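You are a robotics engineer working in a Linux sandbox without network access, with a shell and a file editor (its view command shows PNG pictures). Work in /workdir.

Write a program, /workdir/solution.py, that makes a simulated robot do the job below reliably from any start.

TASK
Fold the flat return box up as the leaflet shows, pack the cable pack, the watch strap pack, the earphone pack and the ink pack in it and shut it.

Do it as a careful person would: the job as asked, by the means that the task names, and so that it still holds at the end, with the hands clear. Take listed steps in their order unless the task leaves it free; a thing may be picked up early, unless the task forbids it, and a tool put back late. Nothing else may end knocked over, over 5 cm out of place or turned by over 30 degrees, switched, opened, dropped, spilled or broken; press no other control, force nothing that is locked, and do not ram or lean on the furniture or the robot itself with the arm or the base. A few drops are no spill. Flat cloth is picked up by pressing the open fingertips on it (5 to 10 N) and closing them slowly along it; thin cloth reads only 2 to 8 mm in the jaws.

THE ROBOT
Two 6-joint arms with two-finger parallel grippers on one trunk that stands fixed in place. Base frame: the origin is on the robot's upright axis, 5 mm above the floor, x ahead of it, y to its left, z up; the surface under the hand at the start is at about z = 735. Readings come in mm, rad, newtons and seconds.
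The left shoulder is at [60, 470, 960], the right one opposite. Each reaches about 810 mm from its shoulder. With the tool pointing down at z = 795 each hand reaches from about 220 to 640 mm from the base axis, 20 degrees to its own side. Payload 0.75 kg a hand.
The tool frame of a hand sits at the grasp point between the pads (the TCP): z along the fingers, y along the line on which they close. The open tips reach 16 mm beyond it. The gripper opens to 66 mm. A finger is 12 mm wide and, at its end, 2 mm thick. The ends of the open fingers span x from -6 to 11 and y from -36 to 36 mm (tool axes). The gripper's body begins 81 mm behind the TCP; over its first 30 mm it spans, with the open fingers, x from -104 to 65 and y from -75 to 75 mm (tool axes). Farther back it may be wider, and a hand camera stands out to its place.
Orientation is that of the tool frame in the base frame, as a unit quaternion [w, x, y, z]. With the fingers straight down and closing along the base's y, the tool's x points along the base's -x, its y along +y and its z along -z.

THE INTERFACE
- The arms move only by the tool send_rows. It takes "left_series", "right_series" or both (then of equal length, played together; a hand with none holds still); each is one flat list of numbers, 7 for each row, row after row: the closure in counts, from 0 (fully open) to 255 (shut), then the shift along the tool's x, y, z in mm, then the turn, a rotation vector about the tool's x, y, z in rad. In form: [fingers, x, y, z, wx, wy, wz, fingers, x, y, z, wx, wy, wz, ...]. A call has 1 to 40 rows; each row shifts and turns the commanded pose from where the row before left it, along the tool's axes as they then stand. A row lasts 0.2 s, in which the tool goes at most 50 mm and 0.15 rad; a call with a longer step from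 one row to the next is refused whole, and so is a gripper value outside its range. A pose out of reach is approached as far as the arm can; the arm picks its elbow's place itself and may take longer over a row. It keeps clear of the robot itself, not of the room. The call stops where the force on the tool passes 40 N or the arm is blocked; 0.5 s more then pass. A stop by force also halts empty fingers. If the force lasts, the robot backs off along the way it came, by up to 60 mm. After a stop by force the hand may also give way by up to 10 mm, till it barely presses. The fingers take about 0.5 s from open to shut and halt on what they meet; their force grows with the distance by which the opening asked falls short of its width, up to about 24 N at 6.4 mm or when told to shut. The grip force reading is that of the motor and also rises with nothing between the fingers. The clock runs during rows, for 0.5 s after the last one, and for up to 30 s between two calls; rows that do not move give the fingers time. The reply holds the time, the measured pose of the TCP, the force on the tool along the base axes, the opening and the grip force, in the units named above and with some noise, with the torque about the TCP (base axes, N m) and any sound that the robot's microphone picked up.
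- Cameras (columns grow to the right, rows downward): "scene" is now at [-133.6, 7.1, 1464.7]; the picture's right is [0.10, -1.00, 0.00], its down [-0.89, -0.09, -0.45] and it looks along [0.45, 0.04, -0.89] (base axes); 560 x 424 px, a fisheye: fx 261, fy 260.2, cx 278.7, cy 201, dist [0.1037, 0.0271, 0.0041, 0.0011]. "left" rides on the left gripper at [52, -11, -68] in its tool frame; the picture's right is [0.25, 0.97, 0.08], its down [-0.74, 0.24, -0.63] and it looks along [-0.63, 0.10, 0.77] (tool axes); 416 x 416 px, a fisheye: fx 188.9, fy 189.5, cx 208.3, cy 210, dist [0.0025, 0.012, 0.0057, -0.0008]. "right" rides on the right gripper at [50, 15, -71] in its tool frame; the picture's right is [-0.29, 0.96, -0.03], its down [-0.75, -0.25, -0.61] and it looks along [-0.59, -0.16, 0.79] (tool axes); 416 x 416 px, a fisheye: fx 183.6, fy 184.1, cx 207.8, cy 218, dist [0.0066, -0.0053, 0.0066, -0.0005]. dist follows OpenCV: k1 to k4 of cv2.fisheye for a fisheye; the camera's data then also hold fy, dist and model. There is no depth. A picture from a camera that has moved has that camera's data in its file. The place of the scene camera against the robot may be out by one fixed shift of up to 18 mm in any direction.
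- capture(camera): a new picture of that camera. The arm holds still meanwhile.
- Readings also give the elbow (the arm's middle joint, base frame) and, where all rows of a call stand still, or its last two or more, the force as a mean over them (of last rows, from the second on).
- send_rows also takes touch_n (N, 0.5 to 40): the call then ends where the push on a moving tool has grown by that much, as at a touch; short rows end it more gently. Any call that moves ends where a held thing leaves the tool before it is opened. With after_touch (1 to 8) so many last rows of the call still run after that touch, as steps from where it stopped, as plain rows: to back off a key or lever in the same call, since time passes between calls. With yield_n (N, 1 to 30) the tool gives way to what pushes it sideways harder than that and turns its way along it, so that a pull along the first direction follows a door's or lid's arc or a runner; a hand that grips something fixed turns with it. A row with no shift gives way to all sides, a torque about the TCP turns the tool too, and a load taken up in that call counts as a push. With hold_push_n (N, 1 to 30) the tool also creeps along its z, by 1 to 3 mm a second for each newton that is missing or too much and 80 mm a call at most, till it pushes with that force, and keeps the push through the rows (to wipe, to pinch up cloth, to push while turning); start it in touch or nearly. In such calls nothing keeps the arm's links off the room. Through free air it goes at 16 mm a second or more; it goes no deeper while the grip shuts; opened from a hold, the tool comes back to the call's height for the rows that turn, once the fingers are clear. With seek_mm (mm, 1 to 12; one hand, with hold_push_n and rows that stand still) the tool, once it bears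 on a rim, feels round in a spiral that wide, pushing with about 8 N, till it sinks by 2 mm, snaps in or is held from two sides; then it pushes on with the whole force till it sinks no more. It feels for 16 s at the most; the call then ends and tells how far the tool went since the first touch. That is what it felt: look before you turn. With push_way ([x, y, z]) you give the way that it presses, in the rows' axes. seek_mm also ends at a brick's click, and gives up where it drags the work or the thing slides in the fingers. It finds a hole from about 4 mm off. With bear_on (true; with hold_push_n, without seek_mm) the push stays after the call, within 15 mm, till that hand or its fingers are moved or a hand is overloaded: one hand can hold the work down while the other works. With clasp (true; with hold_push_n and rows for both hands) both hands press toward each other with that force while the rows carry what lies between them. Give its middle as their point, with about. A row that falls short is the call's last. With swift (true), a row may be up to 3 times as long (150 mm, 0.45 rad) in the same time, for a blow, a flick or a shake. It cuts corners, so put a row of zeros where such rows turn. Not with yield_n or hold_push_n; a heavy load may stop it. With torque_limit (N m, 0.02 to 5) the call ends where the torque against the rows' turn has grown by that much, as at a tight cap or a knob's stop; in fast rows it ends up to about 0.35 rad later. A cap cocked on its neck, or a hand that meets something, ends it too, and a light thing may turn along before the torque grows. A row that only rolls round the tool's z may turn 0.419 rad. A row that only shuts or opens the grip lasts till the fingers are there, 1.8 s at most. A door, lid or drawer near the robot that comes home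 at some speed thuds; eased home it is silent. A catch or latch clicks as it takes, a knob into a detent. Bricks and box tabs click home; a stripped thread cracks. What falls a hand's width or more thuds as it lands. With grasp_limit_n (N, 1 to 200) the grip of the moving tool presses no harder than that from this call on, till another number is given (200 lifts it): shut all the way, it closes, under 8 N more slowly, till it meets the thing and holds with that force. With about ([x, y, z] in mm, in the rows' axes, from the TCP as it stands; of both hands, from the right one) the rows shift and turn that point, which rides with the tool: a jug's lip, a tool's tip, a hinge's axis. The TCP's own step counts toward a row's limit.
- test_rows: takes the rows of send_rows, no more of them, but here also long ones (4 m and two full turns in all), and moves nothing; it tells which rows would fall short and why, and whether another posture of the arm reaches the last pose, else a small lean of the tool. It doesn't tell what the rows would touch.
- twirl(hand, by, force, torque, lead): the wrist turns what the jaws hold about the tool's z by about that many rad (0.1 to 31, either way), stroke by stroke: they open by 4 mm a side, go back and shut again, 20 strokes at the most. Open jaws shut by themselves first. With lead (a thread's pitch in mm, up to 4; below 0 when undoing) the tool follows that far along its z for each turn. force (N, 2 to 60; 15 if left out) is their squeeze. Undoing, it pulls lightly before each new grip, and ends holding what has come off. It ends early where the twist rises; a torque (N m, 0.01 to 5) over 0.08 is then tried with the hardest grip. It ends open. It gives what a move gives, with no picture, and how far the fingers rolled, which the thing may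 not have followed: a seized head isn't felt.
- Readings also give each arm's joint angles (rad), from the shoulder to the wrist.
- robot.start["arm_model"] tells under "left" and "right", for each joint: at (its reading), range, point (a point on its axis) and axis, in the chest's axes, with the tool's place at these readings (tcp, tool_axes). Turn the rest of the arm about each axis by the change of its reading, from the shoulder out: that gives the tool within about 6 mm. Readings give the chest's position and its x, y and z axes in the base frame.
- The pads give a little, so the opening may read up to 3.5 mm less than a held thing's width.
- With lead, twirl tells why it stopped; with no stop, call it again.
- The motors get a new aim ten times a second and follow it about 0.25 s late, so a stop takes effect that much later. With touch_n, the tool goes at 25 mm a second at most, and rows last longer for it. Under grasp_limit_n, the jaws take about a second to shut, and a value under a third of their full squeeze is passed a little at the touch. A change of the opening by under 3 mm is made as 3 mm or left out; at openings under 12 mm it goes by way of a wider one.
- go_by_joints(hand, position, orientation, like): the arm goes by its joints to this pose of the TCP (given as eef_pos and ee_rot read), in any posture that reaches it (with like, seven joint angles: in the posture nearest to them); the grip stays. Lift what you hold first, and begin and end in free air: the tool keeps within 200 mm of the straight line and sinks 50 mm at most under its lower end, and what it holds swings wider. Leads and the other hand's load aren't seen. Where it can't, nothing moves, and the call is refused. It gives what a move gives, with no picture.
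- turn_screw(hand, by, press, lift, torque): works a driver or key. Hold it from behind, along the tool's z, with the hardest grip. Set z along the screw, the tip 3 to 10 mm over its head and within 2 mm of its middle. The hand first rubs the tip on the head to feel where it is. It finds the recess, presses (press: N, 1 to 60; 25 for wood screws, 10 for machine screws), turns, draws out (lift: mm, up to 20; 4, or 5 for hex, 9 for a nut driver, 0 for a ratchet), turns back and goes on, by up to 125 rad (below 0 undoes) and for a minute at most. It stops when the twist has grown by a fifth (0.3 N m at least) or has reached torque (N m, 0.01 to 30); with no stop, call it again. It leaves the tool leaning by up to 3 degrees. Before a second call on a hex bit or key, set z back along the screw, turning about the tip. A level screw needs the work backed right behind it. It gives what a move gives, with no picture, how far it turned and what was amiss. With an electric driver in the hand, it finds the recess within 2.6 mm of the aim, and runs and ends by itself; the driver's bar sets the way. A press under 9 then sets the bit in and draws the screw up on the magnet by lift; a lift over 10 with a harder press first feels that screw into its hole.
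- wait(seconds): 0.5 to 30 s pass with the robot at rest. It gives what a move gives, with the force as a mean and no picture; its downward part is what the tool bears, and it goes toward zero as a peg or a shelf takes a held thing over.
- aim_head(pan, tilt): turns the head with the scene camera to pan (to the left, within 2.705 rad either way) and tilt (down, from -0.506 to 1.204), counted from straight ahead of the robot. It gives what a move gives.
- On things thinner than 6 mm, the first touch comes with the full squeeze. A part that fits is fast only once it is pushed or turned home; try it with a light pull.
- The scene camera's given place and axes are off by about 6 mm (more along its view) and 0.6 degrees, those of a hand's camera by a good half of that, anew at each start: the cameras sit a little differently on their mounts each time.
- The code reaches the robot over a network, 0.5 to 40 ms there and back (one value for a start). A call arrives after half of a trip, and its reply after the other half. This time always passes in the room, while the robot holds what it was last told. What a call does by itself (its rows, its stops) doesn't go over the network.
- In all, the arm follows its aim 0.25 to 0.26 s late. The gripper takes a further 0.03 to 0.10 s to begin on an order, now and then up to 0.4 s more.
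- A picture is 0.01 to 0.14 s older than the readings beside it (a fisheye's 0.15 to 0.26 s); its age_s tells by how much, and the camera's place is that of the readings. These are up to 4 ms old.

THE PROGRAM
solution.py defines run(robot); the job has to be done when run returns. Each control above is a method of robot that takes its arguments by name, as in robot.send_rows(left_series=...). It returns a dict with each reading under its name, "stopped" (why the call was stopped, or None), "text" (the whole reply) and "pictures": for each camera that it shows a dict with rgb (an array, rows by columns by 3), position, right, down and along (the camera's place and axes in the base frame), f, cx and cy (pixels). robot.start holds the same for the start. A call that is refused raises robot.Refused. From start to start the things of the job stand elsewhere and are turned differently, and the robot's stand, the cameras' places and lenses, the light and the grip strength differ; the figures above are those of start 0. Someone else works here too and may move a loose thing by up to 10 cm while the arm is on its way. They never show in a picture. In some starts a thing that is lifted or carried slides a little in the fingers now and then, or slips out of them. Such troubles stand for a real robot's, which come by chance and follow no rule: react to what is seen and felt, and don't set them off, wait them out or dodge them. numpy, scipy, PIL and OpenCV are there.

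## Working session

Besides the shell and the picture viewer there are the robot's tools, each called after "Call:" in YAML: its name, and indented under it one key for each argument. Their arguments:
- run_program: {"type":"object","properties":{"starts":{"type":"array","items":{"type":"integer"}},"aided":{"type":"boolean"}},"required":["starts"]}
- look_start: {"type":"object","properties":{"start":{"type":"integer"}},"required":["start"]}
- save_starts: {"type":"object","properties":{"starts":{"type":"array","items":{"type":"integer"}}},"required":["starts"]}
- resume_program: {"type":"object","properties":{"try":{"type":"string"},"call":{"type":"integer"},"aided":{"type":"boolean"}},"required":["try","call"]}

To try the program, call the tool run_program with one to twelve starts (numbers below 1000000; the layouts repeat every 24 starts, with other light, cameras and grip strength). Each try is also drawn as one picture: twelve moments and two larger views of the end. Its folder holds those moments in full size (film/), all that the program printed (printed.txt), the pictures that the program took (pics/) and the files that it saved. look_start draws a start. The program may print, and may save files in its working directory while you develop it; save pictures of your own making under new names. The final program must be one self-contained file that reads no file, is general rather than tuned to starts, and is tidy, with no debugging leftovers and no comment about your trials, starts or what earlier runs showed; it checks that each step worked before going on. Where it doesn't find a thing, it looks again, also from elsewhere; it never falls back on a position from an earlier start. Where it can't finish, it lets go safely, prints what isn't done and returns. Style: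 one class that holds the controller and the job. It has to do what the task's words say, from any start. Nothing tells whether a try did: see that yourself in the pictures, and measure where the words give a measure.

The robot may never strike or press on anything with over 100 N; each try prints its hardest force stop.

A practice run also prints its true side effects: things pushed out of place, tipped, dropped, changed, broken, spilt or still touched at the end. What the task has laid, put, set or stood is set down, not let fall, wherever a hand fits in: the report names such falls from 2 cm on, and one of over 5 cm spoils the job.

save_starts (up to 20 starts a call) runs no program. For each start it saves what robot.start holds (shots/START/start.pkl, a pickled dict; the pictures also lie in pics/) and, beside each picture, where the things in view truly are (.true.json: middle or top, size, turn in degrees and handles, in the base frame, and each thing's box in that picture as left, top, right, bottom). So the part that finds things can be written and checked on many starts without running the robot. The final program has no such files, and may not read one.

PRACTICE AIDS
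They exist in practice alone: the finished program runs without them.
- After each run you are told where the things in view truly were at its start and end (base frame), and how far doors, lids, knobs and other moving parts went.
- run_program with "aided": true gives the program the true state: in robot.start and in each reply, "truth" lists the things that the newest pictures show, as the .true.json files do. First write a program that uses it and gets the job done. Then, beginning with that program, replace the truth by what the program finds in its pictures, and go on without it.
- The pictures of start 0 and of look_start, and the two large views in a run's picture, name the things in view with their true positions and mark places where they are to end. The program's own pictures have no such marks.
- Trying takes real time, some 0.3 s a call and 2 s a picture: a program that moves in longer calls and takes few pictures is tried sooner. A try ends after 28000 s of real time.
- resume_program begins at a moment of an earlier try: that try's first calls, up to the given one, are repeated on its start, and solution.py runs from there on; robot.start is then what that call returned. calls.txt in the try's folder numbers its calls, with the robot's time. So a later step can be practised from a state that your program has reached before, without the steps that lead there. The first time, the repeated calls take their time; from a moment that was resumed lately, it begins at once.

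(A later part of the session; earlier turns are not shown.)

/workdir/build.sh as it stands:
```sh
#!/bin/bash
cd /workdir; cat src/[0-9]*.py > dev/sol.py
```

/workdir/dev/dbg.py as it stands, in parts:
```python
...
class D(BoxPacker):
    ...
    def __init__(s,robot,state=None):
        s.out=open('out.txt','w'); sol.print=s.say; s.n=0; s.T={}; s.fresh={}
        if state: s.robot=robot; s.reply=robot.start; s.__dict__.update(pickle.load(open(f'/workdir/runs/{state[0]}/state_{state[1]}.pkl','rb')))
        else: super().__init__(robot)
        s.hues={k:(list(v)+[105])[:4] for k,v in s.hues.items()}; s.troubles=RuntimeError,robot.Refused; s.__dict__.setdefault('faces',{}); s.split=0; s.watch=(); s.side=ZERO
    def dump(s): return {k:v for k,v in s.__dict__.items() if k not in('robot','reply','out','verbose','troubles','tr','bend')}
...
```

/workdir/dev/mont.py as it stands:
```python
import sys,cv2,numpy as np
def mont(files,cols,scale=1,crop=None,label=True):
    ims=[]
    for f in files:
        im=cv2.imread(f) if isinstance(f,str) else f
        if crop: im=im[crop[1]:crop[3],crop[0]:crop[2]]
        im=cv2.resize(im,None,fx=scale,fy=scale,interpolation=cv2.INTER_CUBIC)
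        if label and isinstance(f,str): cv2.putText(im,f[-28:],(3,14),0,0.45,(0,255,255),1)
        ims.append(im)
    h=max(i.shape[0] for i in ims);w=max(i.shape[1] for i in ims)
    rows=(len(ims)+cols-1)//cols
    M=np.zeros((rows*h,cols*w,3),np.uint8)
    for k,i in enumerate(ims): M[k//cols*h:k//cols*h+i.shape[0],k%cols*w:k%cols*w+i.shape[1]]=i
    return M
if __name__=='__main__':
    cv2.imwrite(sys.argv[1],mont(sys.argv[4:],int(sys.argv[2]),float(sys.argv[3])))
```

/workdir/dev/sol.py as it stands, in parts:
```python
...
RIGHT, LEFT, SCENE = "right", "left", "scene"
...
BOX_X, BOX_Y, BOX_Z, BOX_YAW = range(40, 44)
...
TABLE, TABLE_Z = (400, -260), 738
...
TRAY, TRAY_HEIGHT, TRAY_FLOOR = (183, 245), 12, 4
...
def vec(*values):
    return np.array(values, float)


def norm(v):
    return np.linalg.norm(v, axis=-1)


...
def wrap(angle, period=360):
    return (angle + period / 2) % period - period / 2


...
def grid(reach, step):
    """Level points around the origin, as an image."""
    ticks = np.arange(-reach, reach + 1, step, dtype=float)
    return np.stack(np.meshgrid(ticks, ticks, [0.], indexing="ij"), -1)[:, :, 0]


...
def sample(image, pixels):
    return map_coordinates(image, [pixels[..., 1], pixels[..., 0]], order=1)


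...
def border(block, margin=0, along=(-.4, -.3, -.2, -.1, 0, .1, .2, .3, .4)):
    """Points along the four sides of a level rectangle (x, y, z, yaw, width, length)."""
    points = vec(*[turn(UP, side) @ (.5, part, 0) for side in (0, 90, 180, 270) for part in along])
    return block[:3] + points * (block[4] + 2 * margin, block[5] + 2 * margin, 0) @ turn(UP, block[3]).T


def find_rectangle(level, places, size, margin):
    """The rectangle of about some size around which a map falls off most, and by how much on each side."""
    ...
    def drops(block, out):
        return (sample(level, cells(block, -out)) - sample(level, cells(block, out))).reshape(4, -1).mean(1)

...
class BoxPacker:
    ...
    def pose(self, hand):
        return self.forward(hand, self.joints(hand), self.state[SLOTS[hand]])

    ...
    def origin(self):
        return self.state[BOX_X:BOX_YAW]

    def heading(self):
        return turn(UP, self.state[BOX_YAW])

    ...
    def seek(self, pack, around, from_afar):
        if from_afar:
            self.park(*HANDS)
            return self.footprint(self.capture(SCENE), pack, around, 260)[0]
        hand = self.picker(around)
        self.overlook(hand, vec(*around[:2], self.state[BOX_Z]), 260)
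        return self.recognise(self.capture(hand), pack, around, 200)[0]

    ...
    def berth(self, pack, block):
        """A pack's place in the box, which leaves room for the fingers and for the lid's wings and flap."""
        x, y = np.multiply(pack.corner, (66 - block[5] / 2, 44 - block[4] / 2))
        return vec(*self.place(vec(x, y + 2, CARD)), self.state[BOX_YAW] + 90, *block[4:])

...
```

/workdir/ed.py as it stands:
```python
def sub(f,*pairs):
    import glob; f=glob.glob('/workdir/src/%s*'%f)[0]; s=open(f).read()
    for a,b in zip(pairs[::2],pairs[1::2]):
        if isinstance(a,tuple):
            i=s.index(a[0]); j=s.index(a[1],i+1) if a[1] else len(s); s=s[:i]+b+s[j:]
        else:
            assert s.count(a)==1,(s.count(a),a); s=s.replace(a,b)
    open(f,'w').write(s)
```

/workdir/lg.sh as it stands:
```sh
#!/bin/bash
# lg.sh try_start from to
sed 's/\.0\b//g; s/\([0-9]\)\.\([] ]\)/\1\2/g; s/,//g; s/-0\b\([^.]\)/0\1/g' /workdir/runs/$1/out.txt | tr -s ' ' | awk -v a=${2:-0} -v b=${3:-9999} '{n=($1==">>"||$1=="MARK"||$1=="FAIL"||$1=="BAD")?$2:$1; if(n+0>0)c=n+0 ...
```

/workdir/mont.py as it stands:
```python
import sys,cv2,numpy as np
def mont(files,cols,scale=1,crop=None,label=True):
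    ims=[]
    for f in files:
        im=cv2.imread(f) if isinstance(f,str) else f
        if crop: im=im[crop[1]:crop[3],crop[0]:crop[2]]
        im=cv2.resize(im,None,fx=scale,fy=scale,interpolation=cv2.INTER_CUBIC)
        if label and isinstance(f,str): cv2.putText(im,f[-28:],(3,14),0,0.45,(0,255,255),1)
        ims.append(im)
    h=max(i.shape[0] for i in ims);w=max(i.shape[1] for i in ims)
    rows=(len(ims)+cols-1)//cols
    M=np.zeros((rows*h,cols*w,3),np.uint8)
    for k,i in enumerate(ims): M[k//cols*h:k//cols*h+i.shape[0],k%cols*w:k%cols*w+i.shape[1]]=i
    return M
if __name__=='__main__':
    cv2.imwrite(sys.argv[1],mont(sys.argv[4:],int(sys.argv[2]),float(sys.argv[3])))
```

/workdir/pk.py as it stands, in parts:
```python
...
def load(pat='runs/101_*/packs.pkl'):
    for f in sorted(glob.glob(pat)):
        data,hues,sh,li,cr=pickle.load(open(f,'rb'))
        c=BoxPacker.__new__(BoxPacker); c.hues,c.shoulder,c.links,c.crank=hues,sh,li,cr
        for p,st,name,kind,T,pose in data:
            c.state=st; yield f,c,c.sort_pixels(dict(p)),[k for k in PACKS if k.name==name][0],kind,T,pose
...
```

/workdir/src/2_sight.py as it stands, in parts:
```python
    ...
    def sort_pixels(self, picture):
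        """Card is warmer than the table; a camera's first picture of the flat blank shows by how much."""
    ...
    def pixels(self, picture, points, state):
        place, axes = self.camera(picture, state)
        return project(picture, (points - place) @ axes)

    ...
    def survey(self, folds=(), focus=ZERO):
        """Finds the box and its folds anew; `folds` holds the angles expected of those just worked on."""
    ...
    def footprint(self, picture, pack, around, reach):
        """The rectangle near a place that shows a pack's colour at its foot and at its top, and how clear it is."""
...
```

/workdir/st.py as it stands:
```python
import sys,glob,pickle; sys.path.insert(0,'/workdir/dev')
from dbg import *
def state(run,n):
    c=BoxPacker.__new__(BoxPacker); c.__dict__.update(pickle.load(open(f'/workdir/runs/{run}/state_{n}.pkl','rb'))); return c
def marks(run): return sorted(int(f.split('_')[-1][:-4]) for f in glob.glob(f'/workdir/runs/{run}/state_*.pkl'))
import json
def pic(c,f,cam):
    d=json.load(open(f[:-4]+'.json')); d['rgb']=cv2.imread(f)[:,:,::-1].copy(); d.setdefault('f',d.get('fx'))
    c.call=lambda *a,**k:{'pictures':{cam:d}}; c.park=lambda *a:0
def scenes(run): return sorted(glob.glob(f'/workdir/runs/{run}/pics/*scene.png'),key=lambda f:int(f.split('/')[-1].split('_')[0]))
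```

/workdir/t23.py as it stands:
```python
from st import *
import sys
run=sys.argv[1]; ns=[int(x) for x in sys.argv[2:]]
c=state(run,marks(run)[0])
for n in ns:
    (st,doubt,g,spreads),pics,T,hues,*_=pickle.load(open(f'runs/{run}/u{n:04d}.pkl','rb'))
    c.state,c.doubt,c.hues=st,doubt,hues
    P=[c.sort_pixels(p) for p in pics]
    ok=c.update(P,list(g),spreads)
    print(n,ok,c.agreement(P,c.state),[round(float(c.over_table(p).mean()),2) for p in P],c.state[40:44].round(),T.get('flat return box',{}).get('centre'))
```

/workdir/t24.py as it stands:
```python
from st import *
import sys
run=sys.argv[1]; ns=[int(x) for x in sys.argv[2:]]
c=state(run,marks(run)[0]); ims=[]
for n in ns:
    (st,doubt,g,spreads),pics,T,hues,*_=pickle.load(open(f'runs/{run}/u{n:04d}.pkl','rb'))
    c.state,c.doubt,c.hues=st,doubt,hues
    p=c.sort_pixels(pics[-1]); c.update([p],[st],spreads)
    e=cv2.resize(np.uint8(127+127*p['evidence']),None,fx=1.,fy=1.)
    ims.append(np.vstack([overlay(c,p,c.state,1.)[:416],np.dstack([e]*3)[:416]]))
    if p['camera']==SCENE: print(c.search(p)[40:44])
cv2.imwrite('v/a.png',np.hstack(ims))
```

```bash
cd /workdir && cat > e1.py <<'E'
from ed import sub
sub(2,'''[np.median(v) for v in (warm[lit & table], warm[lit & card], gold[lit & card])]''','''[np.median(values) for values in
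                                            (warm[lit & table], warm[lit & card], gold[lit & card], light[lit & table])]''',
'table_warmth, card_warmth, card_yellow = self.hues','table_warmth, card_warmth, card_yellow, usual = self.hues',
'(green > 55)], 100))','(green > .5 * usual)], usual))','(red > 22))','(red > .21 * usual))')
E
python e1.py && ./build.sh; sed -i "s/        s.troubles=RuntimeError,robot.Refused;/        s.hues={k:(list(v)+[105])[:4] for k,v in s.hues.items()}; s.troubles=RuntimeError,robot.Refused;/" dev/dbg.py
cat > t31.py <<'E'
from st import *
import os
S={}
for run in sorted(glob.glob('runs/1*')):
    us=sorted(glob.glob(run+'/u00[0-4]*.pkl'))
    if len(us)>10: S[int(run.split('start')[1])]=(run[5:],us)
def cases():
    for s,(run,us) in sorted(S.items()):
        U=[u for u in (pickle.load(open(f,'rb')) for f in us) if len(u[1])==1 and u[1][0]['camera']==SCENE]
        c=state(run,marks(run)[0]); c.hues={}; c.state[34:]=0; c.state[40:43]=*TABLE,TABLE_Z; c.sort_pixels(U[0][1][0])
        c.state=U[-1][0][0]; t=U[-1][2].get('goods tray')
        yield s,c,c.sort_pixels(U[-1][1][0]),t
def A(p): return (.9 - p["light"].clip(.63, .9)) / .27
def B(p): return (1-p['tableness'].clip(.25,.75)-.25)/.5
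if __name__=='__main__':
  ims=[]
  for s,c,p,t in cases():
    places = vec(400, 60, c.state[BOX_Z] + TRAY_HEIGHT / 2) + grid(420, 3)[32:-32]; px=c.pixels(p,places,c.state); out=[]
    for f in (A,B):
        shade=sample(f(p),px); tray,drops=find_rectangle(shade,places,TRAY,12)
        e=(tray[:2]-t['centre'][:2]).round() if t else tray[:2].round()
        out.append('e %3d %3d a%3d s %d %d d %.2f'%(*e,wrap(tray[3]-(t['yaw'] if t else 0),90),*tray[4:],drops.mean()))
    i,o=(c.pixels(p,border(tray,m),c.state) for m in (-12,14))
    print(s,' | '.join(out),'| in/out',*['%s %.2f/%.2f'%(k[:2],np.median(sample(p[k],i)),np.median(sample(p[k],o))) for k in ('light','tableness')])
E
python t31.py
```

```text
25 e  -2   4 a  0 s 180 249 d 0.80 | e  -1   3 a  0 s 175 245 d 0.58 | in/out li 0.51/0.96 ta 0.44/0.95
26 e  -2   0 a  0 s 180 264 d 0.92 | e  -1   0 a  0 s 173 254 d 0.63 | in/out li 0.55/0.97 ta 0.36/0.95
27 e  -4  -1 a  0 s 183 237 d 0.90 | e  -5  -1 a  0 s 173 230 d 0.68 | in/out li 0.40/0.97 ta 0.28/0.97
28 e   4   2 a  0 s 175 261 d 0.79 | e   3   2 a  0 s 171 254 d 0.71 | in/out li 0.54/0.98 ta 0.30/0.91
29 e  -3  -1 a  0 s 197 240 d 0.88 | e  -3  -1 a  0 s 190 233 d 0.81 | in/out li 0.45/0.94 ta 0.30/0.95
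30 e   1   3 a  0 s 187 245 d 0.88 | e   2   4 a  0 s 180 237 d 0.60 | in/out li 0.51/0.94 ta 0.42/0.93
31 e   2  -1 a  0 s 178 247 d 0.90 | e   1   1 a  0 s 173 245 d 0.75 | in/out li 0.52/0.99 ta 0.39/0.97
32 e -11   0 a  0 s 175 237 d 0.96 | e -10   1 a  0 s 168 230 d 0.88 | in/out li 0.44/0.95 ta 0.27/0.93
33 e  -1  -5 a  0 s 180 233 d 0.92 | e  39 -255 a-13 s 185 261 d 0.53 | in/out li 1.16/1.10 ta 0.02/0.88
34 e   0  -2 a  0 s 187 230 d 0.75 | e   0  -2 a  0 s 183 225 d 0.59 | in/out li 0.55/0.93 ta 0.41/0.91
35 e   2   4 a  0 s 175 245 d 0.88 | e   3   4 a  0 s 168 237 d 0.75 | in/out li 0.49/0.92 ta 0.33/0.92
36 e  10   3 a  0 s 175 242 d 0.70 | e  15   4 a  0 s 168 228 d 0.66 | in/out li 0.44/0.92 ta 0.26/0.91
37 e   5   2 a  0 s 197 233 d 0.92 | e   4   2 a  0 s 187 225 d 0.66 | in/out li 0.56/0.97 ta 0.39/0.94
38 e   0  -4 a  0 s 195 247 d 0.87 | e   0  -2 a  0 s 190 240 d 0.58 | in/out li 0.53/1.00 ta 0.44/0.99
39 e 475 -12 a  5 s 173 254 d 0.93 | e 474 -12 a  5 s 168 249 d 0.70 | in/out li 0.52/1.01 ta 0.35/0.99
40 e   2  -3 a  0 s 199 237 d 0.85 | e   2  -2 a  0 s 192 233 d 0.54 | in/out li 0.57/1.04 ta 0.43/1.04
42 e 355  -1 a-12 s 190 259 d 0.86 | e 354   0 a-12 s 185 252 d 0.64 | in/out li 0.55/0.99 ta 0.36/1.00
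43 e   0  -3 a -1 s 185 264 d 0.84 | e   0  -4 a -1 s 178 257 d 0.78 | in/out li 0.46/1.02 ta 0.26/1.01
44 e 391 -14 a-13 s 183 257 d 0.91 | e 392 -13 a-13 s 173 252 d 0.65 | in/out li 0.56/0.97 ta 0.41/0.97
45 e   1   5 a  0 s 199 247 d 0.93 | e   2   5 a  0 s 195 240 d 0.80 | in/out li 0.49/0.94 ta 0.29/0.92
46 e   1   1 a  0 s 180 249 d 0.98 | e   1   2 a  0 s 178 242 d 0.75 | in/out li 0.60/1.06 ta 0.32/1.05
47 e   3  -1 a  0 s 180 266 d 0.90 | e   2  -1 a  0 s 175 259 d 0.70 | in/out li 0.55/0.94 ta 0.38/0.93
48 e   5   0 a  0 s 190 247 d 0.84 | e   4   0 a  0 s 185 245 d 0.76 | in/out li 0.52/0.91 ta 0.37/0.88
49 e  -3   2 a  0 s 183 252 d 0.82 | e  -3   3 a  0 s 175 245 d 0.70 | in/out li 0.48/0.98 ta 0.35/0.98
50 e  -4   1 a  0 s 180 261 d 0.94 | e  -4   1 a  0 s 175 257 d 0.73 | in/out li 0.61/0.99 ta 0.34/0.97
51 e  -8   2 a  0 s 178 237 d 0.90 | e  -7   4 a  0 s 173 233 d 0.57 | in/out li 0.52/0.96 ta 0.37/0.96
55 e   3  -1 a  0 s 178 249 d 0.94 | e   4  -2 a  0 s 173 242 d 0.71 | in/out li 0.53/0.98 ta 0.37/0.97
58 e   0  -2 a  0 s 187 230 d 0.79 | e   0   0 a  0 s 183 225 d 0.62 | in/out li 0.59/0.98 ta 0.39/0.94
60 e  16   2 a  0 s 171 225 d 0.72 | e  21 -276 a-10 s 192 233 d 0.40 | in/out li 1.05/1.04 ta 0.01/0.94
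```

```bash
cd /workdir && cat > t32.py <<'E'
from st import *
run=sys.argv[1]; a,b=int(sys.argv[2]),int(sys.argv[3]); c=state(run,max(m for m in marks(run) if m<=a)); c.hues={k:(list(v)+[105])[:4] for k,v in c.hues.items()}
for f in sorted(glob.glob(f'runs/{run}/k0*.pkl')):
    n=int(f[-8:-4])
    if not a<=n<=b: continue
    p,st,name,cam,T,(around,reach)=pickle.load(open(f,'rb'))[0][0]; c.state=st
    pack=[k for k in PACKS if k.name==name][0]; bl,q=c.footprint(c.sort_pixels(p),pack,around,reach); t=T.get(name); B=T.get('flat return box')
    loc=lambda v:((vec(*v[:2],0)-c.origin())@c.heading())[:2].round()
    print(n,cam[0],'est',loc(bl),round(wrap(bl[3]-st[43],180)),bl[4:].round(),'q%.2f'%q,'true',t and (loc(t['centre']+c.off[:3]),round(t['centre'][2]-st[42]),t['size']),'box',B and loc(B['centre']+c.off[:3]))
E
python t32.py 140_start55 526 600 | sed 's/array//g'; ./lg.sh 140_start60 235 275 | cut -c1-140; python mont.py v/a.png 2 0.7 runs/140_start60/p0260_right.jpg runs/140_start55/p0601_right.jpg
```

```text
530 l est [-100. -351.] 6 [40. 55.] q0.82 true (([ -98., -349.]), 14, [39.0, 53.0, 20.0]) box [1. 0.]
546 r est [ -26. -150.] 85 [39. 51.] q0.68 true (([ -25., -149.]), 10, [39.0, 53.0, 20.0]) box [1. 0.]
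561 r est [-46. -26.] -90 [41. 54.] q0.48 true (([-43., -26.]), 13, [39.0, 53.0, 20.0]) box [ 0. -3.]
569 r est [-45. -34.] -88 [39. 52.] q0.79 true (([-45., -34.]), 13, [39.0, 53.0, 20.0]) box [ -3. -11.]
573 r est [-48. -34.] -89 [40. 52.] q0.50 true (([-45., -34.]), 13, [39.0, 53.0, 20.0]) box [ -3. -11.]
580 r est [-47. -41.] -88 [40. 52.] q0.80 true (([-47., -41.]), 13, [39.0, 53.0, 20.0]) box [ -5. -20.]
584 r est [-49. -41.] -88 [39. 53.] q0.50 true (([-47., -41.]), 13, [39.0, 53.0, 20.0]) box [ -5. -20.]
599 r est [-37. -20.] -90 [40. 53.] q0.63 true (([-36., -19.]), 13, [39.0, 53.0, 20.0]) box [ -5. -20.]
 >> 235 send heard: click click
244 526s [ 343 -212 -94] e 0 0 0 164/0 fw=89(89) wt=84(84) iw=95(96)
MARK 244 fold_front 526
253 549s [ 325 -151 -168] e -2 1 0 152/7
 BAD 260 survey 53/65
262 567s [ 327 -147 -167] e 0 4 0 227/42
273 598s [ 328 -148 -167] e 0 2 0 135/8 rbe=89(89)
```

View /workdir/v/a.png

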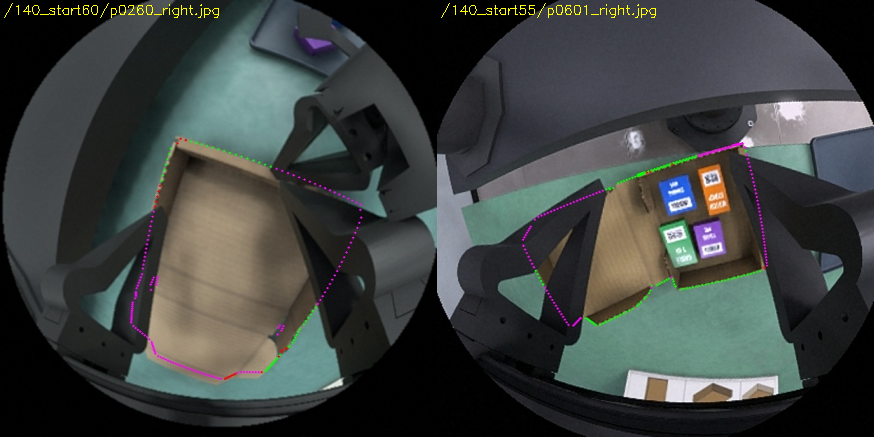

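```bash
cd /workdir && cat > e1.py <<'E'
from ed import sub
sub(4,'''    def berth(self, pack, block):''','''    def berth(self, pack, block, outward=0):''',
'(66 - block[5] / 2, 44 - block[4] / 2))','(66 + outward - block[5] / 2, 44 + outward - block[4] / 2))',
'''            if norm(block[:2] - goal[:2]) < 4 + attempt and abs(wrap(block[3] - goal[3], 180)) < 8 + attempt:
''','''            miss = block - self.berth(pack, block, 2.5)
            if np.abs(miss[:3] @ self.heading())[:2].max() < 6 + attempt / 2 and abs(wrap(miss[3], 180)) < 8 + attempt:
''','''                block = self.seek(pack, self.pose(hand)[0], False)
''','''                lost_at = self.pose(hand)[0]
                if hand == RIGHT:
                    self.survey()
                block = self.seek(pack, lost_at, False)
''')
E
python e1.py && ./build.sh; sed -i 's/c.state,c.doubt,c.hues=st,doubt,hues/c.state,c.doubt,c.hues=st,doubt,{k:(list(v)+[105])[:4] for k,v in hues.items()}/' t23.py t24.py; python t24.py 140_start60 260 273; cp v/a.png v/b.png; python t24.py 136_start49 276;  python - <<'E'
import cv2,numpy as np
cv2.imwrite('/workdir/v/a.png',cv2.resize(np.hstack([cv2.imread('/workdir/v/b.png'),cv2.imread('/workdir/v/a.png')]),None,fx=.8,fy=.8,interpolation=cv2.INTER_AREA))
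E
```

```text
(no output)
```

View /workdir/v/a.png

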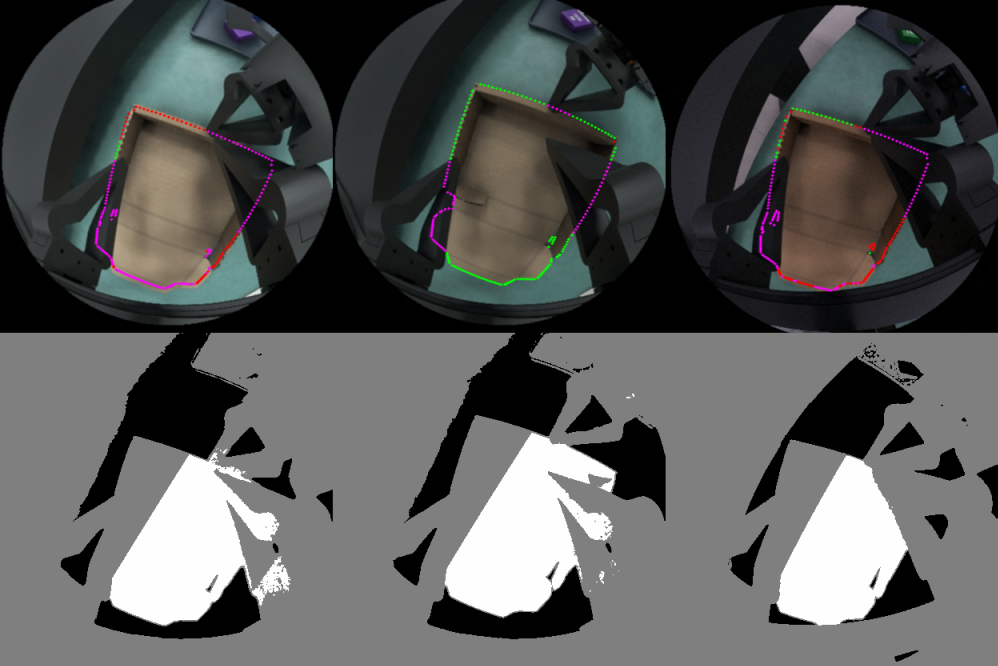

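```bash
cd /workdir && ls && wc -l src/*.py && cat src/2*.py
```

```text
__pycache__
build.sh
cal.pkl
cal4.pkl
dev
e1.py
ed.py
full.py
geo.py
kk.py
last.sh
lg.sh
lid.py
mock.py
mont.py
mosaic.npy
pics
pk.py
runs
shots
solution.py
src
st.py
start0
t1.py
t10.py
t11.py
t12.py
t13.py
t14.py
t15.py
t16.py
t17.py
t18.py
t19.py
t2.py
t20.py
t21.py
t22.py
t23.py
t24.py
t25.py
t26.py
t27.py
t28.py
t29.py
t3.py
t30.py
t31.py
t32.py
t4.py
t5.py
t6.py
t7.py
t8.py
t9.py
truth.py
v
  276 src/0_head.py
  269 src/1_arms.py
  358 src/2_sight.py
  384 src/3_folding.py
  208 src/4_packing.py
   50 src/5_job.py
 1545 total
    # ---------------------------------------------------------------- the box in the pictures

    def trace_outlines(self):
        """Points along each panel's edges, their outward normals, and a map of the flat blank."""
        points, normals, owners, inner = [], [], [], []
        self.flat = np.zeros((len(NAMES), 1200, 600), np.uint8)
        for index, panel in enumerate(PANELS.values()):
            cv2.fillPoly(self.flat[index], [np.int32(np.round((panel.outline + (150, 300)) * 2))], 1)
            for a, b in zip(panel.outline, np.roll(panel.outline, -1, 0)):
                count = int(norm(b - a) / 5) + 1
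                points += [vec(*(a + (b - a) * k / count), 0) for k in range(count)]
                normals += [unit(vec(b[1] - a[1], a[0] - b[0], 0))] * count
                owners += [index] * count
                inner += [k > 0 for k in range(count)]
        self.edge, self.outward, self.owner, self.mid_edge = map(np.array, (points, normals, owners, inner))
        self.moved_by = np.eye(len(NAMES), dtype=bool)
        for index, name in enumerate(NAMES[1:], 1):
            self.moved_by[index] |= self.moved_by[NAMES.index(PANELS[name].parent)]

    @staticmethod
    def frames(state):
        """For each panel, the turn and shift that take it from the flat blank to where it is."""
        turns, shifts = [turn(UP, state[BOX_YAW])], [state[BOX_X:BOX_YAW]]
        for name, slot in FOLD.items():
            parent, hinge, out, _ = PANELS[name]
            fold, index = turn(vec(out[1], -out[0], 0), state[slot]), NAMES.index(parent)
            turns.append(turns[index] @ fold)
            shifts.append(shifts[index] + turns[index] @ (hinge - fold @ hinge))
        return np.array(turns), np.array(shifts)

    def outline(self, state, offset):
        turns, shifts = self.frames(state)
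        return np.einsum("nij,nj->ni", turns[self.owner], self.edge + offset) + shifts[self.owner]

    def box_height(self):
        return self.outline(self.state, CARD * UP)[:, 2].max() - self.state[BOX_Z]

    def capture(self, camera):
        """A picture, with its pixels sorted into card, table and neither."""
        picture = dict(self.call("capture", camera=camera)["pictures"][camera], camera=camera)
        left, _, right = np.linalg.svd(np.c_[picture["right"], picture["down"], picture["along"]])
        picture["mount"] = np.array(picture["position"]), left @ right
        if camera != SCENE:
            picture["joints"] = self.joints(camera)
            tip, axes = self.chain(camera, picture["joints"])[:2]
            picture["mount"] = axes.T @ (picture["position"] - tip), axes.T @ left @ right
        return self.sort_pixels(picture)

    def sort_pixels(self, picture):
        """Card is warmer than the table; a camera's first picture of the flat blank shows by how much."""
        red, green, blue = cv2.split(cv2.GaussianBlur(picture["rgb"].astype(np.float32), (0, 0), .7) + 3)
        warmth, yellow = np.log(red / green), np.log(green / blue)
        if picture["camera"] not in self.hues:
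            pixels = self.pixels(picture, self.origin() + grid(220, 8), self.state)
            warm, gold, light = (sample(image, pixels) for image in (warmth, yellow, green))
            lit = light > .6 * np.percentile(light, 90)
            card = warm > np.percentile(warm[lit], (8, 92)) @ (.2, .8)
            table = warm < np.percentile(warm[lit], (8, 92)) @ (.7, .3)
            self.hues[picture["camera"]] = [np.median(values) for values in
                                            (warm[lit & table], warm[lit & card], gold[lit & card], light[lit & table])]
        table_warmth, card_warmth, card_yellow, usual = self.hues[picture["camera"]]
        share = (warmth - table_warmth) / (card_warmth - table_warmth)
        light = np.median(np.append(green[(share < .33) & (green > .5 * usual)], usual))
        picture["table"] = np.float32((share < .33) & (green > .33 * light))
        picture["card"] = np.float32((share > .75) & (share < 1.6) & (yellow > card_yellow - .12) & (red > .21 * usual))
        picture["tableness"] = (green - red * np.exp(-card_warmth)) / (light * (1 - np.exp(table_warmth - card_warmth)))
        picture["evidence"] = picture["card"] * self.over_table(picture) - picture["table"]
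        picture.update(warmth=warmth - card_warmth, yellow=yellow - card_yellow, light=green / light)
        return picture

    def over_table(self, picture):
        """The pixels that can't show the floor in front of the table, which may look like card."""
        place, axes = self.camera(picture, self.state)
        rows, columns = np.indices(picture["card"].shape)
        angles = np.dstack([columns - picture["cx"], rows - picture["cy"]]) / picture["f"]
        rays = np.dstack([unit(angles) * np.sin(norm(angles))[..., None], np.cos(norm(angles))]) @ axes.T
        return rays @ np.cross(vec(SURE_TABLE, 0, self.state[BOX_Z]) - place, EY) > 0

    def camera(self, picture, state):
        """Where a picture was truly taken from, and the camera's axes."""
        errors = state[SLOTS[picture["camera"]]]
        place, axes = picture["mount"][0] + errors[-6:-3], rotation(errors[-3:]) @ picture["mount"][1]
        if picture["camera"] == SCENE:
            return place, axes
        tip, tool_axes = self.forward(picture["camera"], picture["joints"], errors)
        return tip + tool_axes @ place, tool_axes @ axes

    def pixels(self, picture, points, state):
        place, axes = self.camera(picture, state)
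        return project(picture, (points - place) @ axes)

    def silhouette(self, picture, state):
        corners = np.int32(8 * self.pixels(picture, self.outline(state, CARD / 2 * UP), state).clip(-2000, 2000))
        mask = np.zeros(picture["card"].shape, np.uint8)
        for index in range(len(NAMES)):
            cv2.fillPoly(mask, [corners[self.owner == index]], 1, shift=3)
        return mask

    def overlap(self, pictures, state):
        """Card less table under the box's silhouette; a pixel of the scene covers more than one of a hand."""
        return sum(picture["evidence"][self.silhouette(picture, state) > 0].sum() / (4 if picture["camera"] == SCENE else 12)
                   for picture in pictures)

    def hidden(self, place, points, state):
        """Whether the sight lines through some points meet the box."""
        hit = np.zeros(len(points), bool)
        for flat, axes, shift in zip(self.flat, *self.frames(state)):
            eye, rays = (place - shift) @ axes, (points - place) @ axes
            for level in (0, CARD / 2, CARD):
                reach = (level - eye[2]) / (rays[:, 2] + 1e-9)
                x, y = np.int32(np.clip((eye[:2] + rays[:, :2] * reach[:, None] + (150, 300)) * 2 + .5, 0, (599, 1199))).T
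                hit |= (flat[y, x] > 0) & (reach > 0)
        return hit

    def contour(self, picture, state):
        """The edge points on the silhouette: their panels, places, pixels, outward ways and slopes."""
        place, axes = self.camera(picture, state)
        turns = self.frames(state)[0][self.owner]
        middle = self.outline(state, CARD / 2 * UP)
        outward = np.einsum("nij,nj->ni", turns, self.outward)
        across = unit(np.cross(np.cross(turns[:, :, 2], outward), middle - place))
        across *= np.sign(np.sum(across * outward, 1))[:, None]
        points = middle + CARD / 2 * turns[:, :, 2] * np.sign(np.sum(across * turns[:, :, 2], 1))[:, None]
        pixel_size = norm(points - place)[:, None] / picture["f"]
        keep = self.mid_edge & (unit(points - place) @ axes[:, 2] > .35)
        for clearance in (.7 + 0 * pixel_size, 3 * pixel_size):
            keep[keep] = ~self.hidden(place, (points + across * clearance)[keep], state)
        points, across = points[keep], across[keep]
        pixels = project(picture, (points - place) @ axes)
        along = project(picture, (points + np.cross(across, unit(points - place)) - place) @ axes) - pixels
        ways = unit(along[:, ::-1] * (1, -1))
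        scale = np.sum((project(picture, (points + across - place) @ axes) - pixels) * ways, 1)[:, None]
        return self.owner[keep], points, pixels, ways * np.sign(scale), across * np.abs(scale)

    @staticmethod
    def find_edges(picture, pixels, ways, reach):
        """How far out from each pixel card gives way to table, and where it does so at all."""
        offsets = np.arange(-reach - 2.5, reach + 2.6, .5)
        lines = pixels[:, None] + offsets[:, None] * ways[:, None]
        card, table, level = (sample(picture[kind], lines) for kind in ("card", "table", "tableness"))
        rise = (level[:, 7:-3] - level[:, 3:-7]) * (card[:, :-10] > .5) * (table[:, 10:] > .5)
        best = np.argmax(rise / (1 + (offsets[5:-5] / reach) ** 2), 1)
        rows = np.arange(len(pixels))
        weights = np.diff(level[rows[:, None], best[:, None] + np.arange(11)]).clip(1e-4) ** 2
        return offsets[best] + weights @ (np.arange(10) / 2 + .25) / weights.sum(1), rise[rows, best] > .12

    def sightings(self, picture, state, reach):
        """Misses of the silhouette in pixels, and their slopes by the state and by the camera's pose."""
        owners, points, pixels, ways, slopes = self.contour(picture, state)
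        misses, found = self.find_edges(picture, pixels, ways, reach)
        owners, points, slopes = owners[found], points[found], slopes[found]
        place, axes = self.camera(picture, state)
        by_camera = -np.c_[slopes, np.cross(points - place, slopes)]
        by_state = np.zeros((len(points), len(state)))
        for slot in range(len(state))[SLOTS[picture["camera"]]]:
            new_place, new_axes = self.camera(picture, state + 1e-5 * np.eye(len(state))[slot])
            by_state[:, slot] = by_camera @ np.r_[new_place - place, rotation_vector(new_axes @ axes.T)] / 1e-5
        by_state[:, BOX_X:BOX_YAW] = slopes
        for index, (panel, axes, shift) in enumerate(zip(PANELS.values(), *self.frames(state))):
            axis = axes @ np.cross(panel.out, UP) if panel.parent else UP
            swing = np.cross(points - shift - axes @ panel.hinge, slopes) @ np.radians(axis)
            by_state[:, BOX_YAW + index] = swing * self.moved_by[owners, index]
        return misses[found], by_state, by_camera * [.3, .3, .3, .0015, .0015, .0015]

    def refine(self, pictures, state):
        """An iterated Kalman update by the silhouette's edges; each picture's pose may be off a little."""
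        size, extra = len(state), 6 * len(pictures)
        prior = np.eye(size + extra)
        prior[:size, :size] = np.linalg.inv(self.doubt)
        for reach in (12, 8, 5, 3, 3):
            misses, slopes = [], []
            for index, picture in enumerate(pictures):
                miss, by_state, by_pose = self.sightings(picture, state, reach)
                misses.append(miss)
                slopes.append(np.c_[by_state, np.kron(np.eye(len(pictures))[index], by_pose)])
            misses, slopes = np.concatenate(misses), np.concatenate(slopes)
            pull = prior @ np.r_[self.state - state, np.zeros(extra)]
            step = np.zeros(size + extra)
            for tolerance in .5 + .4 * reach * .65 ** np.arange(9):
                weighted = slopes.T / (1 + ((misses - slopes @ step) / tolerance) ** 2) ** 2 / .8 ** 2
                step = np.linalg.solve(prior + weighted @ slopes, pull + weighted @ misses)
            state = state + step[:size]
        return state, np.linalg.inv(prior + weighted @ slopes)[:size, :size]

    def agreement(self, pictures, state):
        """How many points of the silhouette the pictures confirm, and how many they contradict."""
        confirmed = contradicted = 0
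        for picture in pictures:
            pixels, ways = self.contour(picture, state)[2:4]
            misses, found = self.find_edges(picture, pixels, ways, 3)
            confirmed += np.sum(found & (np.abs(misses) < 1.5))
            inside, outside = (sample(picture["evidence"], pixels + out * ways) for out in (-3, 3))
            covered = sample(np.float32(self.silhouette(picture, state)), pixels - 5 * ways) > .9
            contradicted += np.sum(covered & (inside < -.5) | (outside > .5))
        return confirmed, contradicted

    def search(self, picture):
        """The place and turn, anywhere on the table, at which the box fits a picture best."""
        places = vec(*TABLE, self.state[BOX_Z]) + grid(520, 5)
        evidence = sample(picture["evidence"], self.pixels(picture, places, self.state))
        around = self.pixels(picture, self.origin() + grid(320, 5), self.state)
        found = []
        for yaw in range(-268, 92, 4):
            state = self.state.copy()
            state[BOX_YAW] = yaw
            shadow = sample(np.float32(self.silhouette(picture, state)), around)
            fit = cv2.filter2D(evidence, -1, shadow, borderType=cv2.BORDER_CONSTANT)
            state[BOX_X:BOX_YAW] = places.reshape(-1, 3)[fit.argmax()]
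            found.append((fit.max(), state))
        return max(found, key=lambda pair: pair[0])[1]

    def update(self, pictures, guesses, spreads):
        """Fits the estimate to pictures from some guesses, and keeps the best fit if the pictures bear it out."""
        fits = [self.refine(pictures, climb(lambda trial: self.overlap(pictures, trial), guess, spreads)) for guess in guesses]
        scores = [np.dot(self.agreement(pictures, state), (1, -3)) - 3 * rank for rank, (state, _) in enumerate(fits)]
        if max(scores) >= 25:
            self.state, self.doubt = fits[np.argmax(scores)]
        return max(scores) >= 25

    def viewpoint(self, station, heading, pitch, bank=0):
        """The aim that puts a hand's camera at a station; at a pitch of 45 its free view is straight down."""
        ahead, left = vec(cos(heading), sin(heading), 0), vec(-sin(heading), cos(heading), 0)
        axes = leaning(left, ahead * pitch + left * bank)
        return Aim(station - axes @ CAMERA, axes, WIDE)

    def within_reach(self, hand, point, radius):
        out = (point - self.shoulder[hand]) * (1, 1, 0)
        return point - unit(out) * max(0, norm(out) - radius)

    def overlook(self, hand, target, distance):
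        """Moves a hand, as little as may be, to where its camera looks down on a target."""
        def score(aim):
            return min(.12, self.ease(hand, [aim])) - .02 * norm(self.inverse(hand, aim) - self.wanted[hand])

        stations = {heading: target + distance * vec(-.3 * cos(heading), -.3 * sin(heading), 1) for heading in range(0, 360, 15)}
        aims = [self.viewpoint(self.within_reach(hand, station, 560), heading, 25) for heading, station in stations.items()]
        self.play({hand: self.travel(hand, max(aims, key=score))})

    def find_box(self):
        self.call("aim_head", pan=-.3, tilt=1.0)
        self.park(*HANDS)
        self.state[BOX_X:BOX_Z] = TABLE
        for _ in range(3):
            picture = self.capture(SCENE)
            self.state = self.search(picture)
            if self.update([picture], [self.state], DRIFT):
                return
        raise RuntimeError("the flat box isn't to be seen")

    def calibrate(self, hand):
        """Finds an arm's errors from pictures of the flat blank in many postures."""
        under = self.within_reach(hand, self.place(20 * EY), 430 if hand == RIGHT else 520)
        outline = self.outline(self.state, ZERO)
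        aims = []
        for heading in range(0, 360, 10):
            station = under + (215 + 25 * cos(13 * heading)) * UP
            aim = self.viewpoint(station, heading, 18 + 20 * sin(11 * heading), 22 * cos(7 * heading))
            in_view = unit(outline - station) @ aim.axes @ vec(-sin(45), 0, cos(45)) > cos(48)
            if in_view.mean() > .5 and self.ease(hand, [aim]) > .07:
                aims.append(aim)
        require(len(aims) >= 4, f"the {hand} camera gets no view of the box")
        aims.sort(key=lambda aim: self.inverse(hand, aim)[5])
        fitted = 0
        for index in np.unique(np.linspace(0, len(aims) - 1, 10).round().astype(int)):
            self.play({hand: self.travel(hand, aims[index])})
            fitted += self.update([self.capture(hand)], [self.state], DRIFT)
        require(fitted >= 4, f"the {hand} camera doesn't find the box")
        self.park(hand)
        self.update([self.capture(SCENE)], [self.state], {})

    def scan(self, pictures, state, names):
        """The state with each of some folds at the angle, of all that it can have, that fits best."""
        state = climb(lambda trial: self.overlap(pictures, trial), state, DRIFT)
        for slot in [FOLD[name] for name in names if name != "wall top"]:
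            trials = [state + change * np.eye(len(state))[slot] for change in range(-136, 137, 8)
                      if -50 < state[slot] + change < 125]
            state = max(trials, key=lambda trial: self.overlap(pictures, trial) - norm(trial - state) / 8)
        return state

    def glance(self, *cameras):
        """Finds the box's place anew without moving a hand."""
        for slot, spread in DRIFT.items():
            self.doubt[slot, slot] += spread ** 2
        return self.update([self.capture(camera) for camera in cameras], [self.state], DRIFT)

    def survey(self, folds=(), focus=ZERO):
        """Finds the box and its folds anew; `folds` holds the angles expected of those just worked on."""
        spreads, before = dict(DRIFT), self.state.copy()
        for name, angle in dict(folds).items():
            self.state[FOLD[name]], spreads[FOLD[name]] = angle, 2 if name == "wall top" else 12
        self.doubt[BOX_YAW + 1:] = self.doubt[:, BOX_YAW + 1:] = 0
        for slot in (*DRIFT, *FOLD.values()):
            self.doubt[slot, slot] += spreads.get(slot, .8 if abs(self.state[slot]) > 5 else .3) ** 2
        for attempt in range(3):
            self.overlook(RIGHT, self.place(focus), 150 + max(45, self.box_height()) + 60 * attempt)
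            pictures = [self.capture(RIGHT)]
            guesses = [self.state, before, self.scan(pictures, self.state, folds)] if folds else [self.state]
            if self.update(pictures, guesses, spreads):
                return
            self.park(RIGHT)
            pictures.append(self.capture(SCENE))
            spreads.update({slot: 12 for slot in FOLD.values() if attempt})
            for slot in spreads:
                self.doubt[slot, slot] += 30 ** 2
            guesses = [self.scan(pictures, guess, FOLD if attempt else folds) for guess in (self.state, self.search(pictures[1]))]
            if self.update(pictures, guesses, spreads):
                return
        raise RuntimeError("the box isn't to be made out")

    # ---------------------------------------------------------------- the tray and the packs in the pictures

    def find_tray(self):
        """The rectangle along which the table darkens most, how clear each side is, and the picture."""
        self.park(*HANDS)
        picture = self.capture(SCENE)
        places = vec(400, 60, self.state[BOX_Z] + TRAY_HEIGHT / 2) + grid(420, 3)[32:-32]
        shade = sample((.9 - picture["light"].clip(.63, .9)) / .27, self.pixels(picture, places, self.state))
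        tray, drops = find_rectangle(shade, places, TRAY if self.tray is None else self.tray[4:], 12)
        require(drops.mean() > .3, "the tray isn't to be seen")
        return tray, drops, picture

    def footprint(self, picture, pack, around, reach):
        """The rectangle near a place that shows a pack's colour at its foot and at its top, and how clear it is."""
        colour = np.dstack([picture["warmth"], picture["yellow"]]) - GREY
        along, across = colour @ unit(vec(*pack.colour)), colour @ unit(vec(-pack.colour[1], pack.colour[0]))
        bright = picture["light"] * np.exp(np.maximum(colour[..., 0], -colour[..., 1]).clip(0))
        share = ((along - .5 * np.abs(across)) / norm(pack.colour)).clip(0, 1) * bright.clip(0, 1)
        places = vec(*around[:2], self.state[BOX_Z]) + grid(reach + 50, 1.5)
        label = cv2.getStructuringElement(cv2.MORPH_ELLIPSE, (37, 37))
        levels = [cv2.morphologyEx(sample(share, self.pixels(picture, places + height * UP, self.state)), cv2.MORPH_CLOSE, label)
                  for height in (10, 21)]
        block, drops = find_rectangle(np.minimum(*levels), places, pack.size, 4)
        return block, np.sort(drops)[:2].mean()

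    def recognise(self, picture, pack, around, reach):
        """Like `footprint`, but where glare washes the colour out, by the print seen on the pack before."""
        def marks(places):
            pixels = self.pixels(picture, places + 18 * UP, self.state)
            top = np.dstack([sample(layer, pixels) for layer in layers])
            top = cv2.GaussianBlur(top, (0, 0), 1) - cv2.GaussianBlur(top, (0, 0), 4)
            top[::2] += .01  # a blank area would match anything
            return top

        layers = .8 * np.log(picture["light"], dtype=np.float32), picture["warmth"], picture["yellow"]
        block, clearness = self.footprint(picture, pack, around, reach)
        best, face, size = self.faces.get(pack, (.2, None, None))
        if clearness > best:
            x, y = np.int32(32.5 - block[4:] / 3)
            self.faces[pack] = clearness, marks(block[:3] + grid(45, 1.5) @ turn(UP, block[3]).T)[x:-x, y:-y], block[4:]
        if clearness > .15 or face is None:
            return block, clearness
        found = []
        for yaw in range(0, 360, 5):
            places = vec(*around[:2], block[2]) + grid(reach + 40, 1.5) @ turn(UP, yaw).T
            _, fit, _, (y, x) = cv2.minMaxLoc(cv2.matchTemplate(marks(places), face, cv2.TM_CCOEFF_NORMED))
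            found.append((fit, vec(*places[x + len(face) // 2, y + face.shape[1] // 2], yaw, *size)))
        fit, match = max(found, key=lambda pair: pair[0])
        return (match, .15) if fit > .7 else (block, clearness)
```

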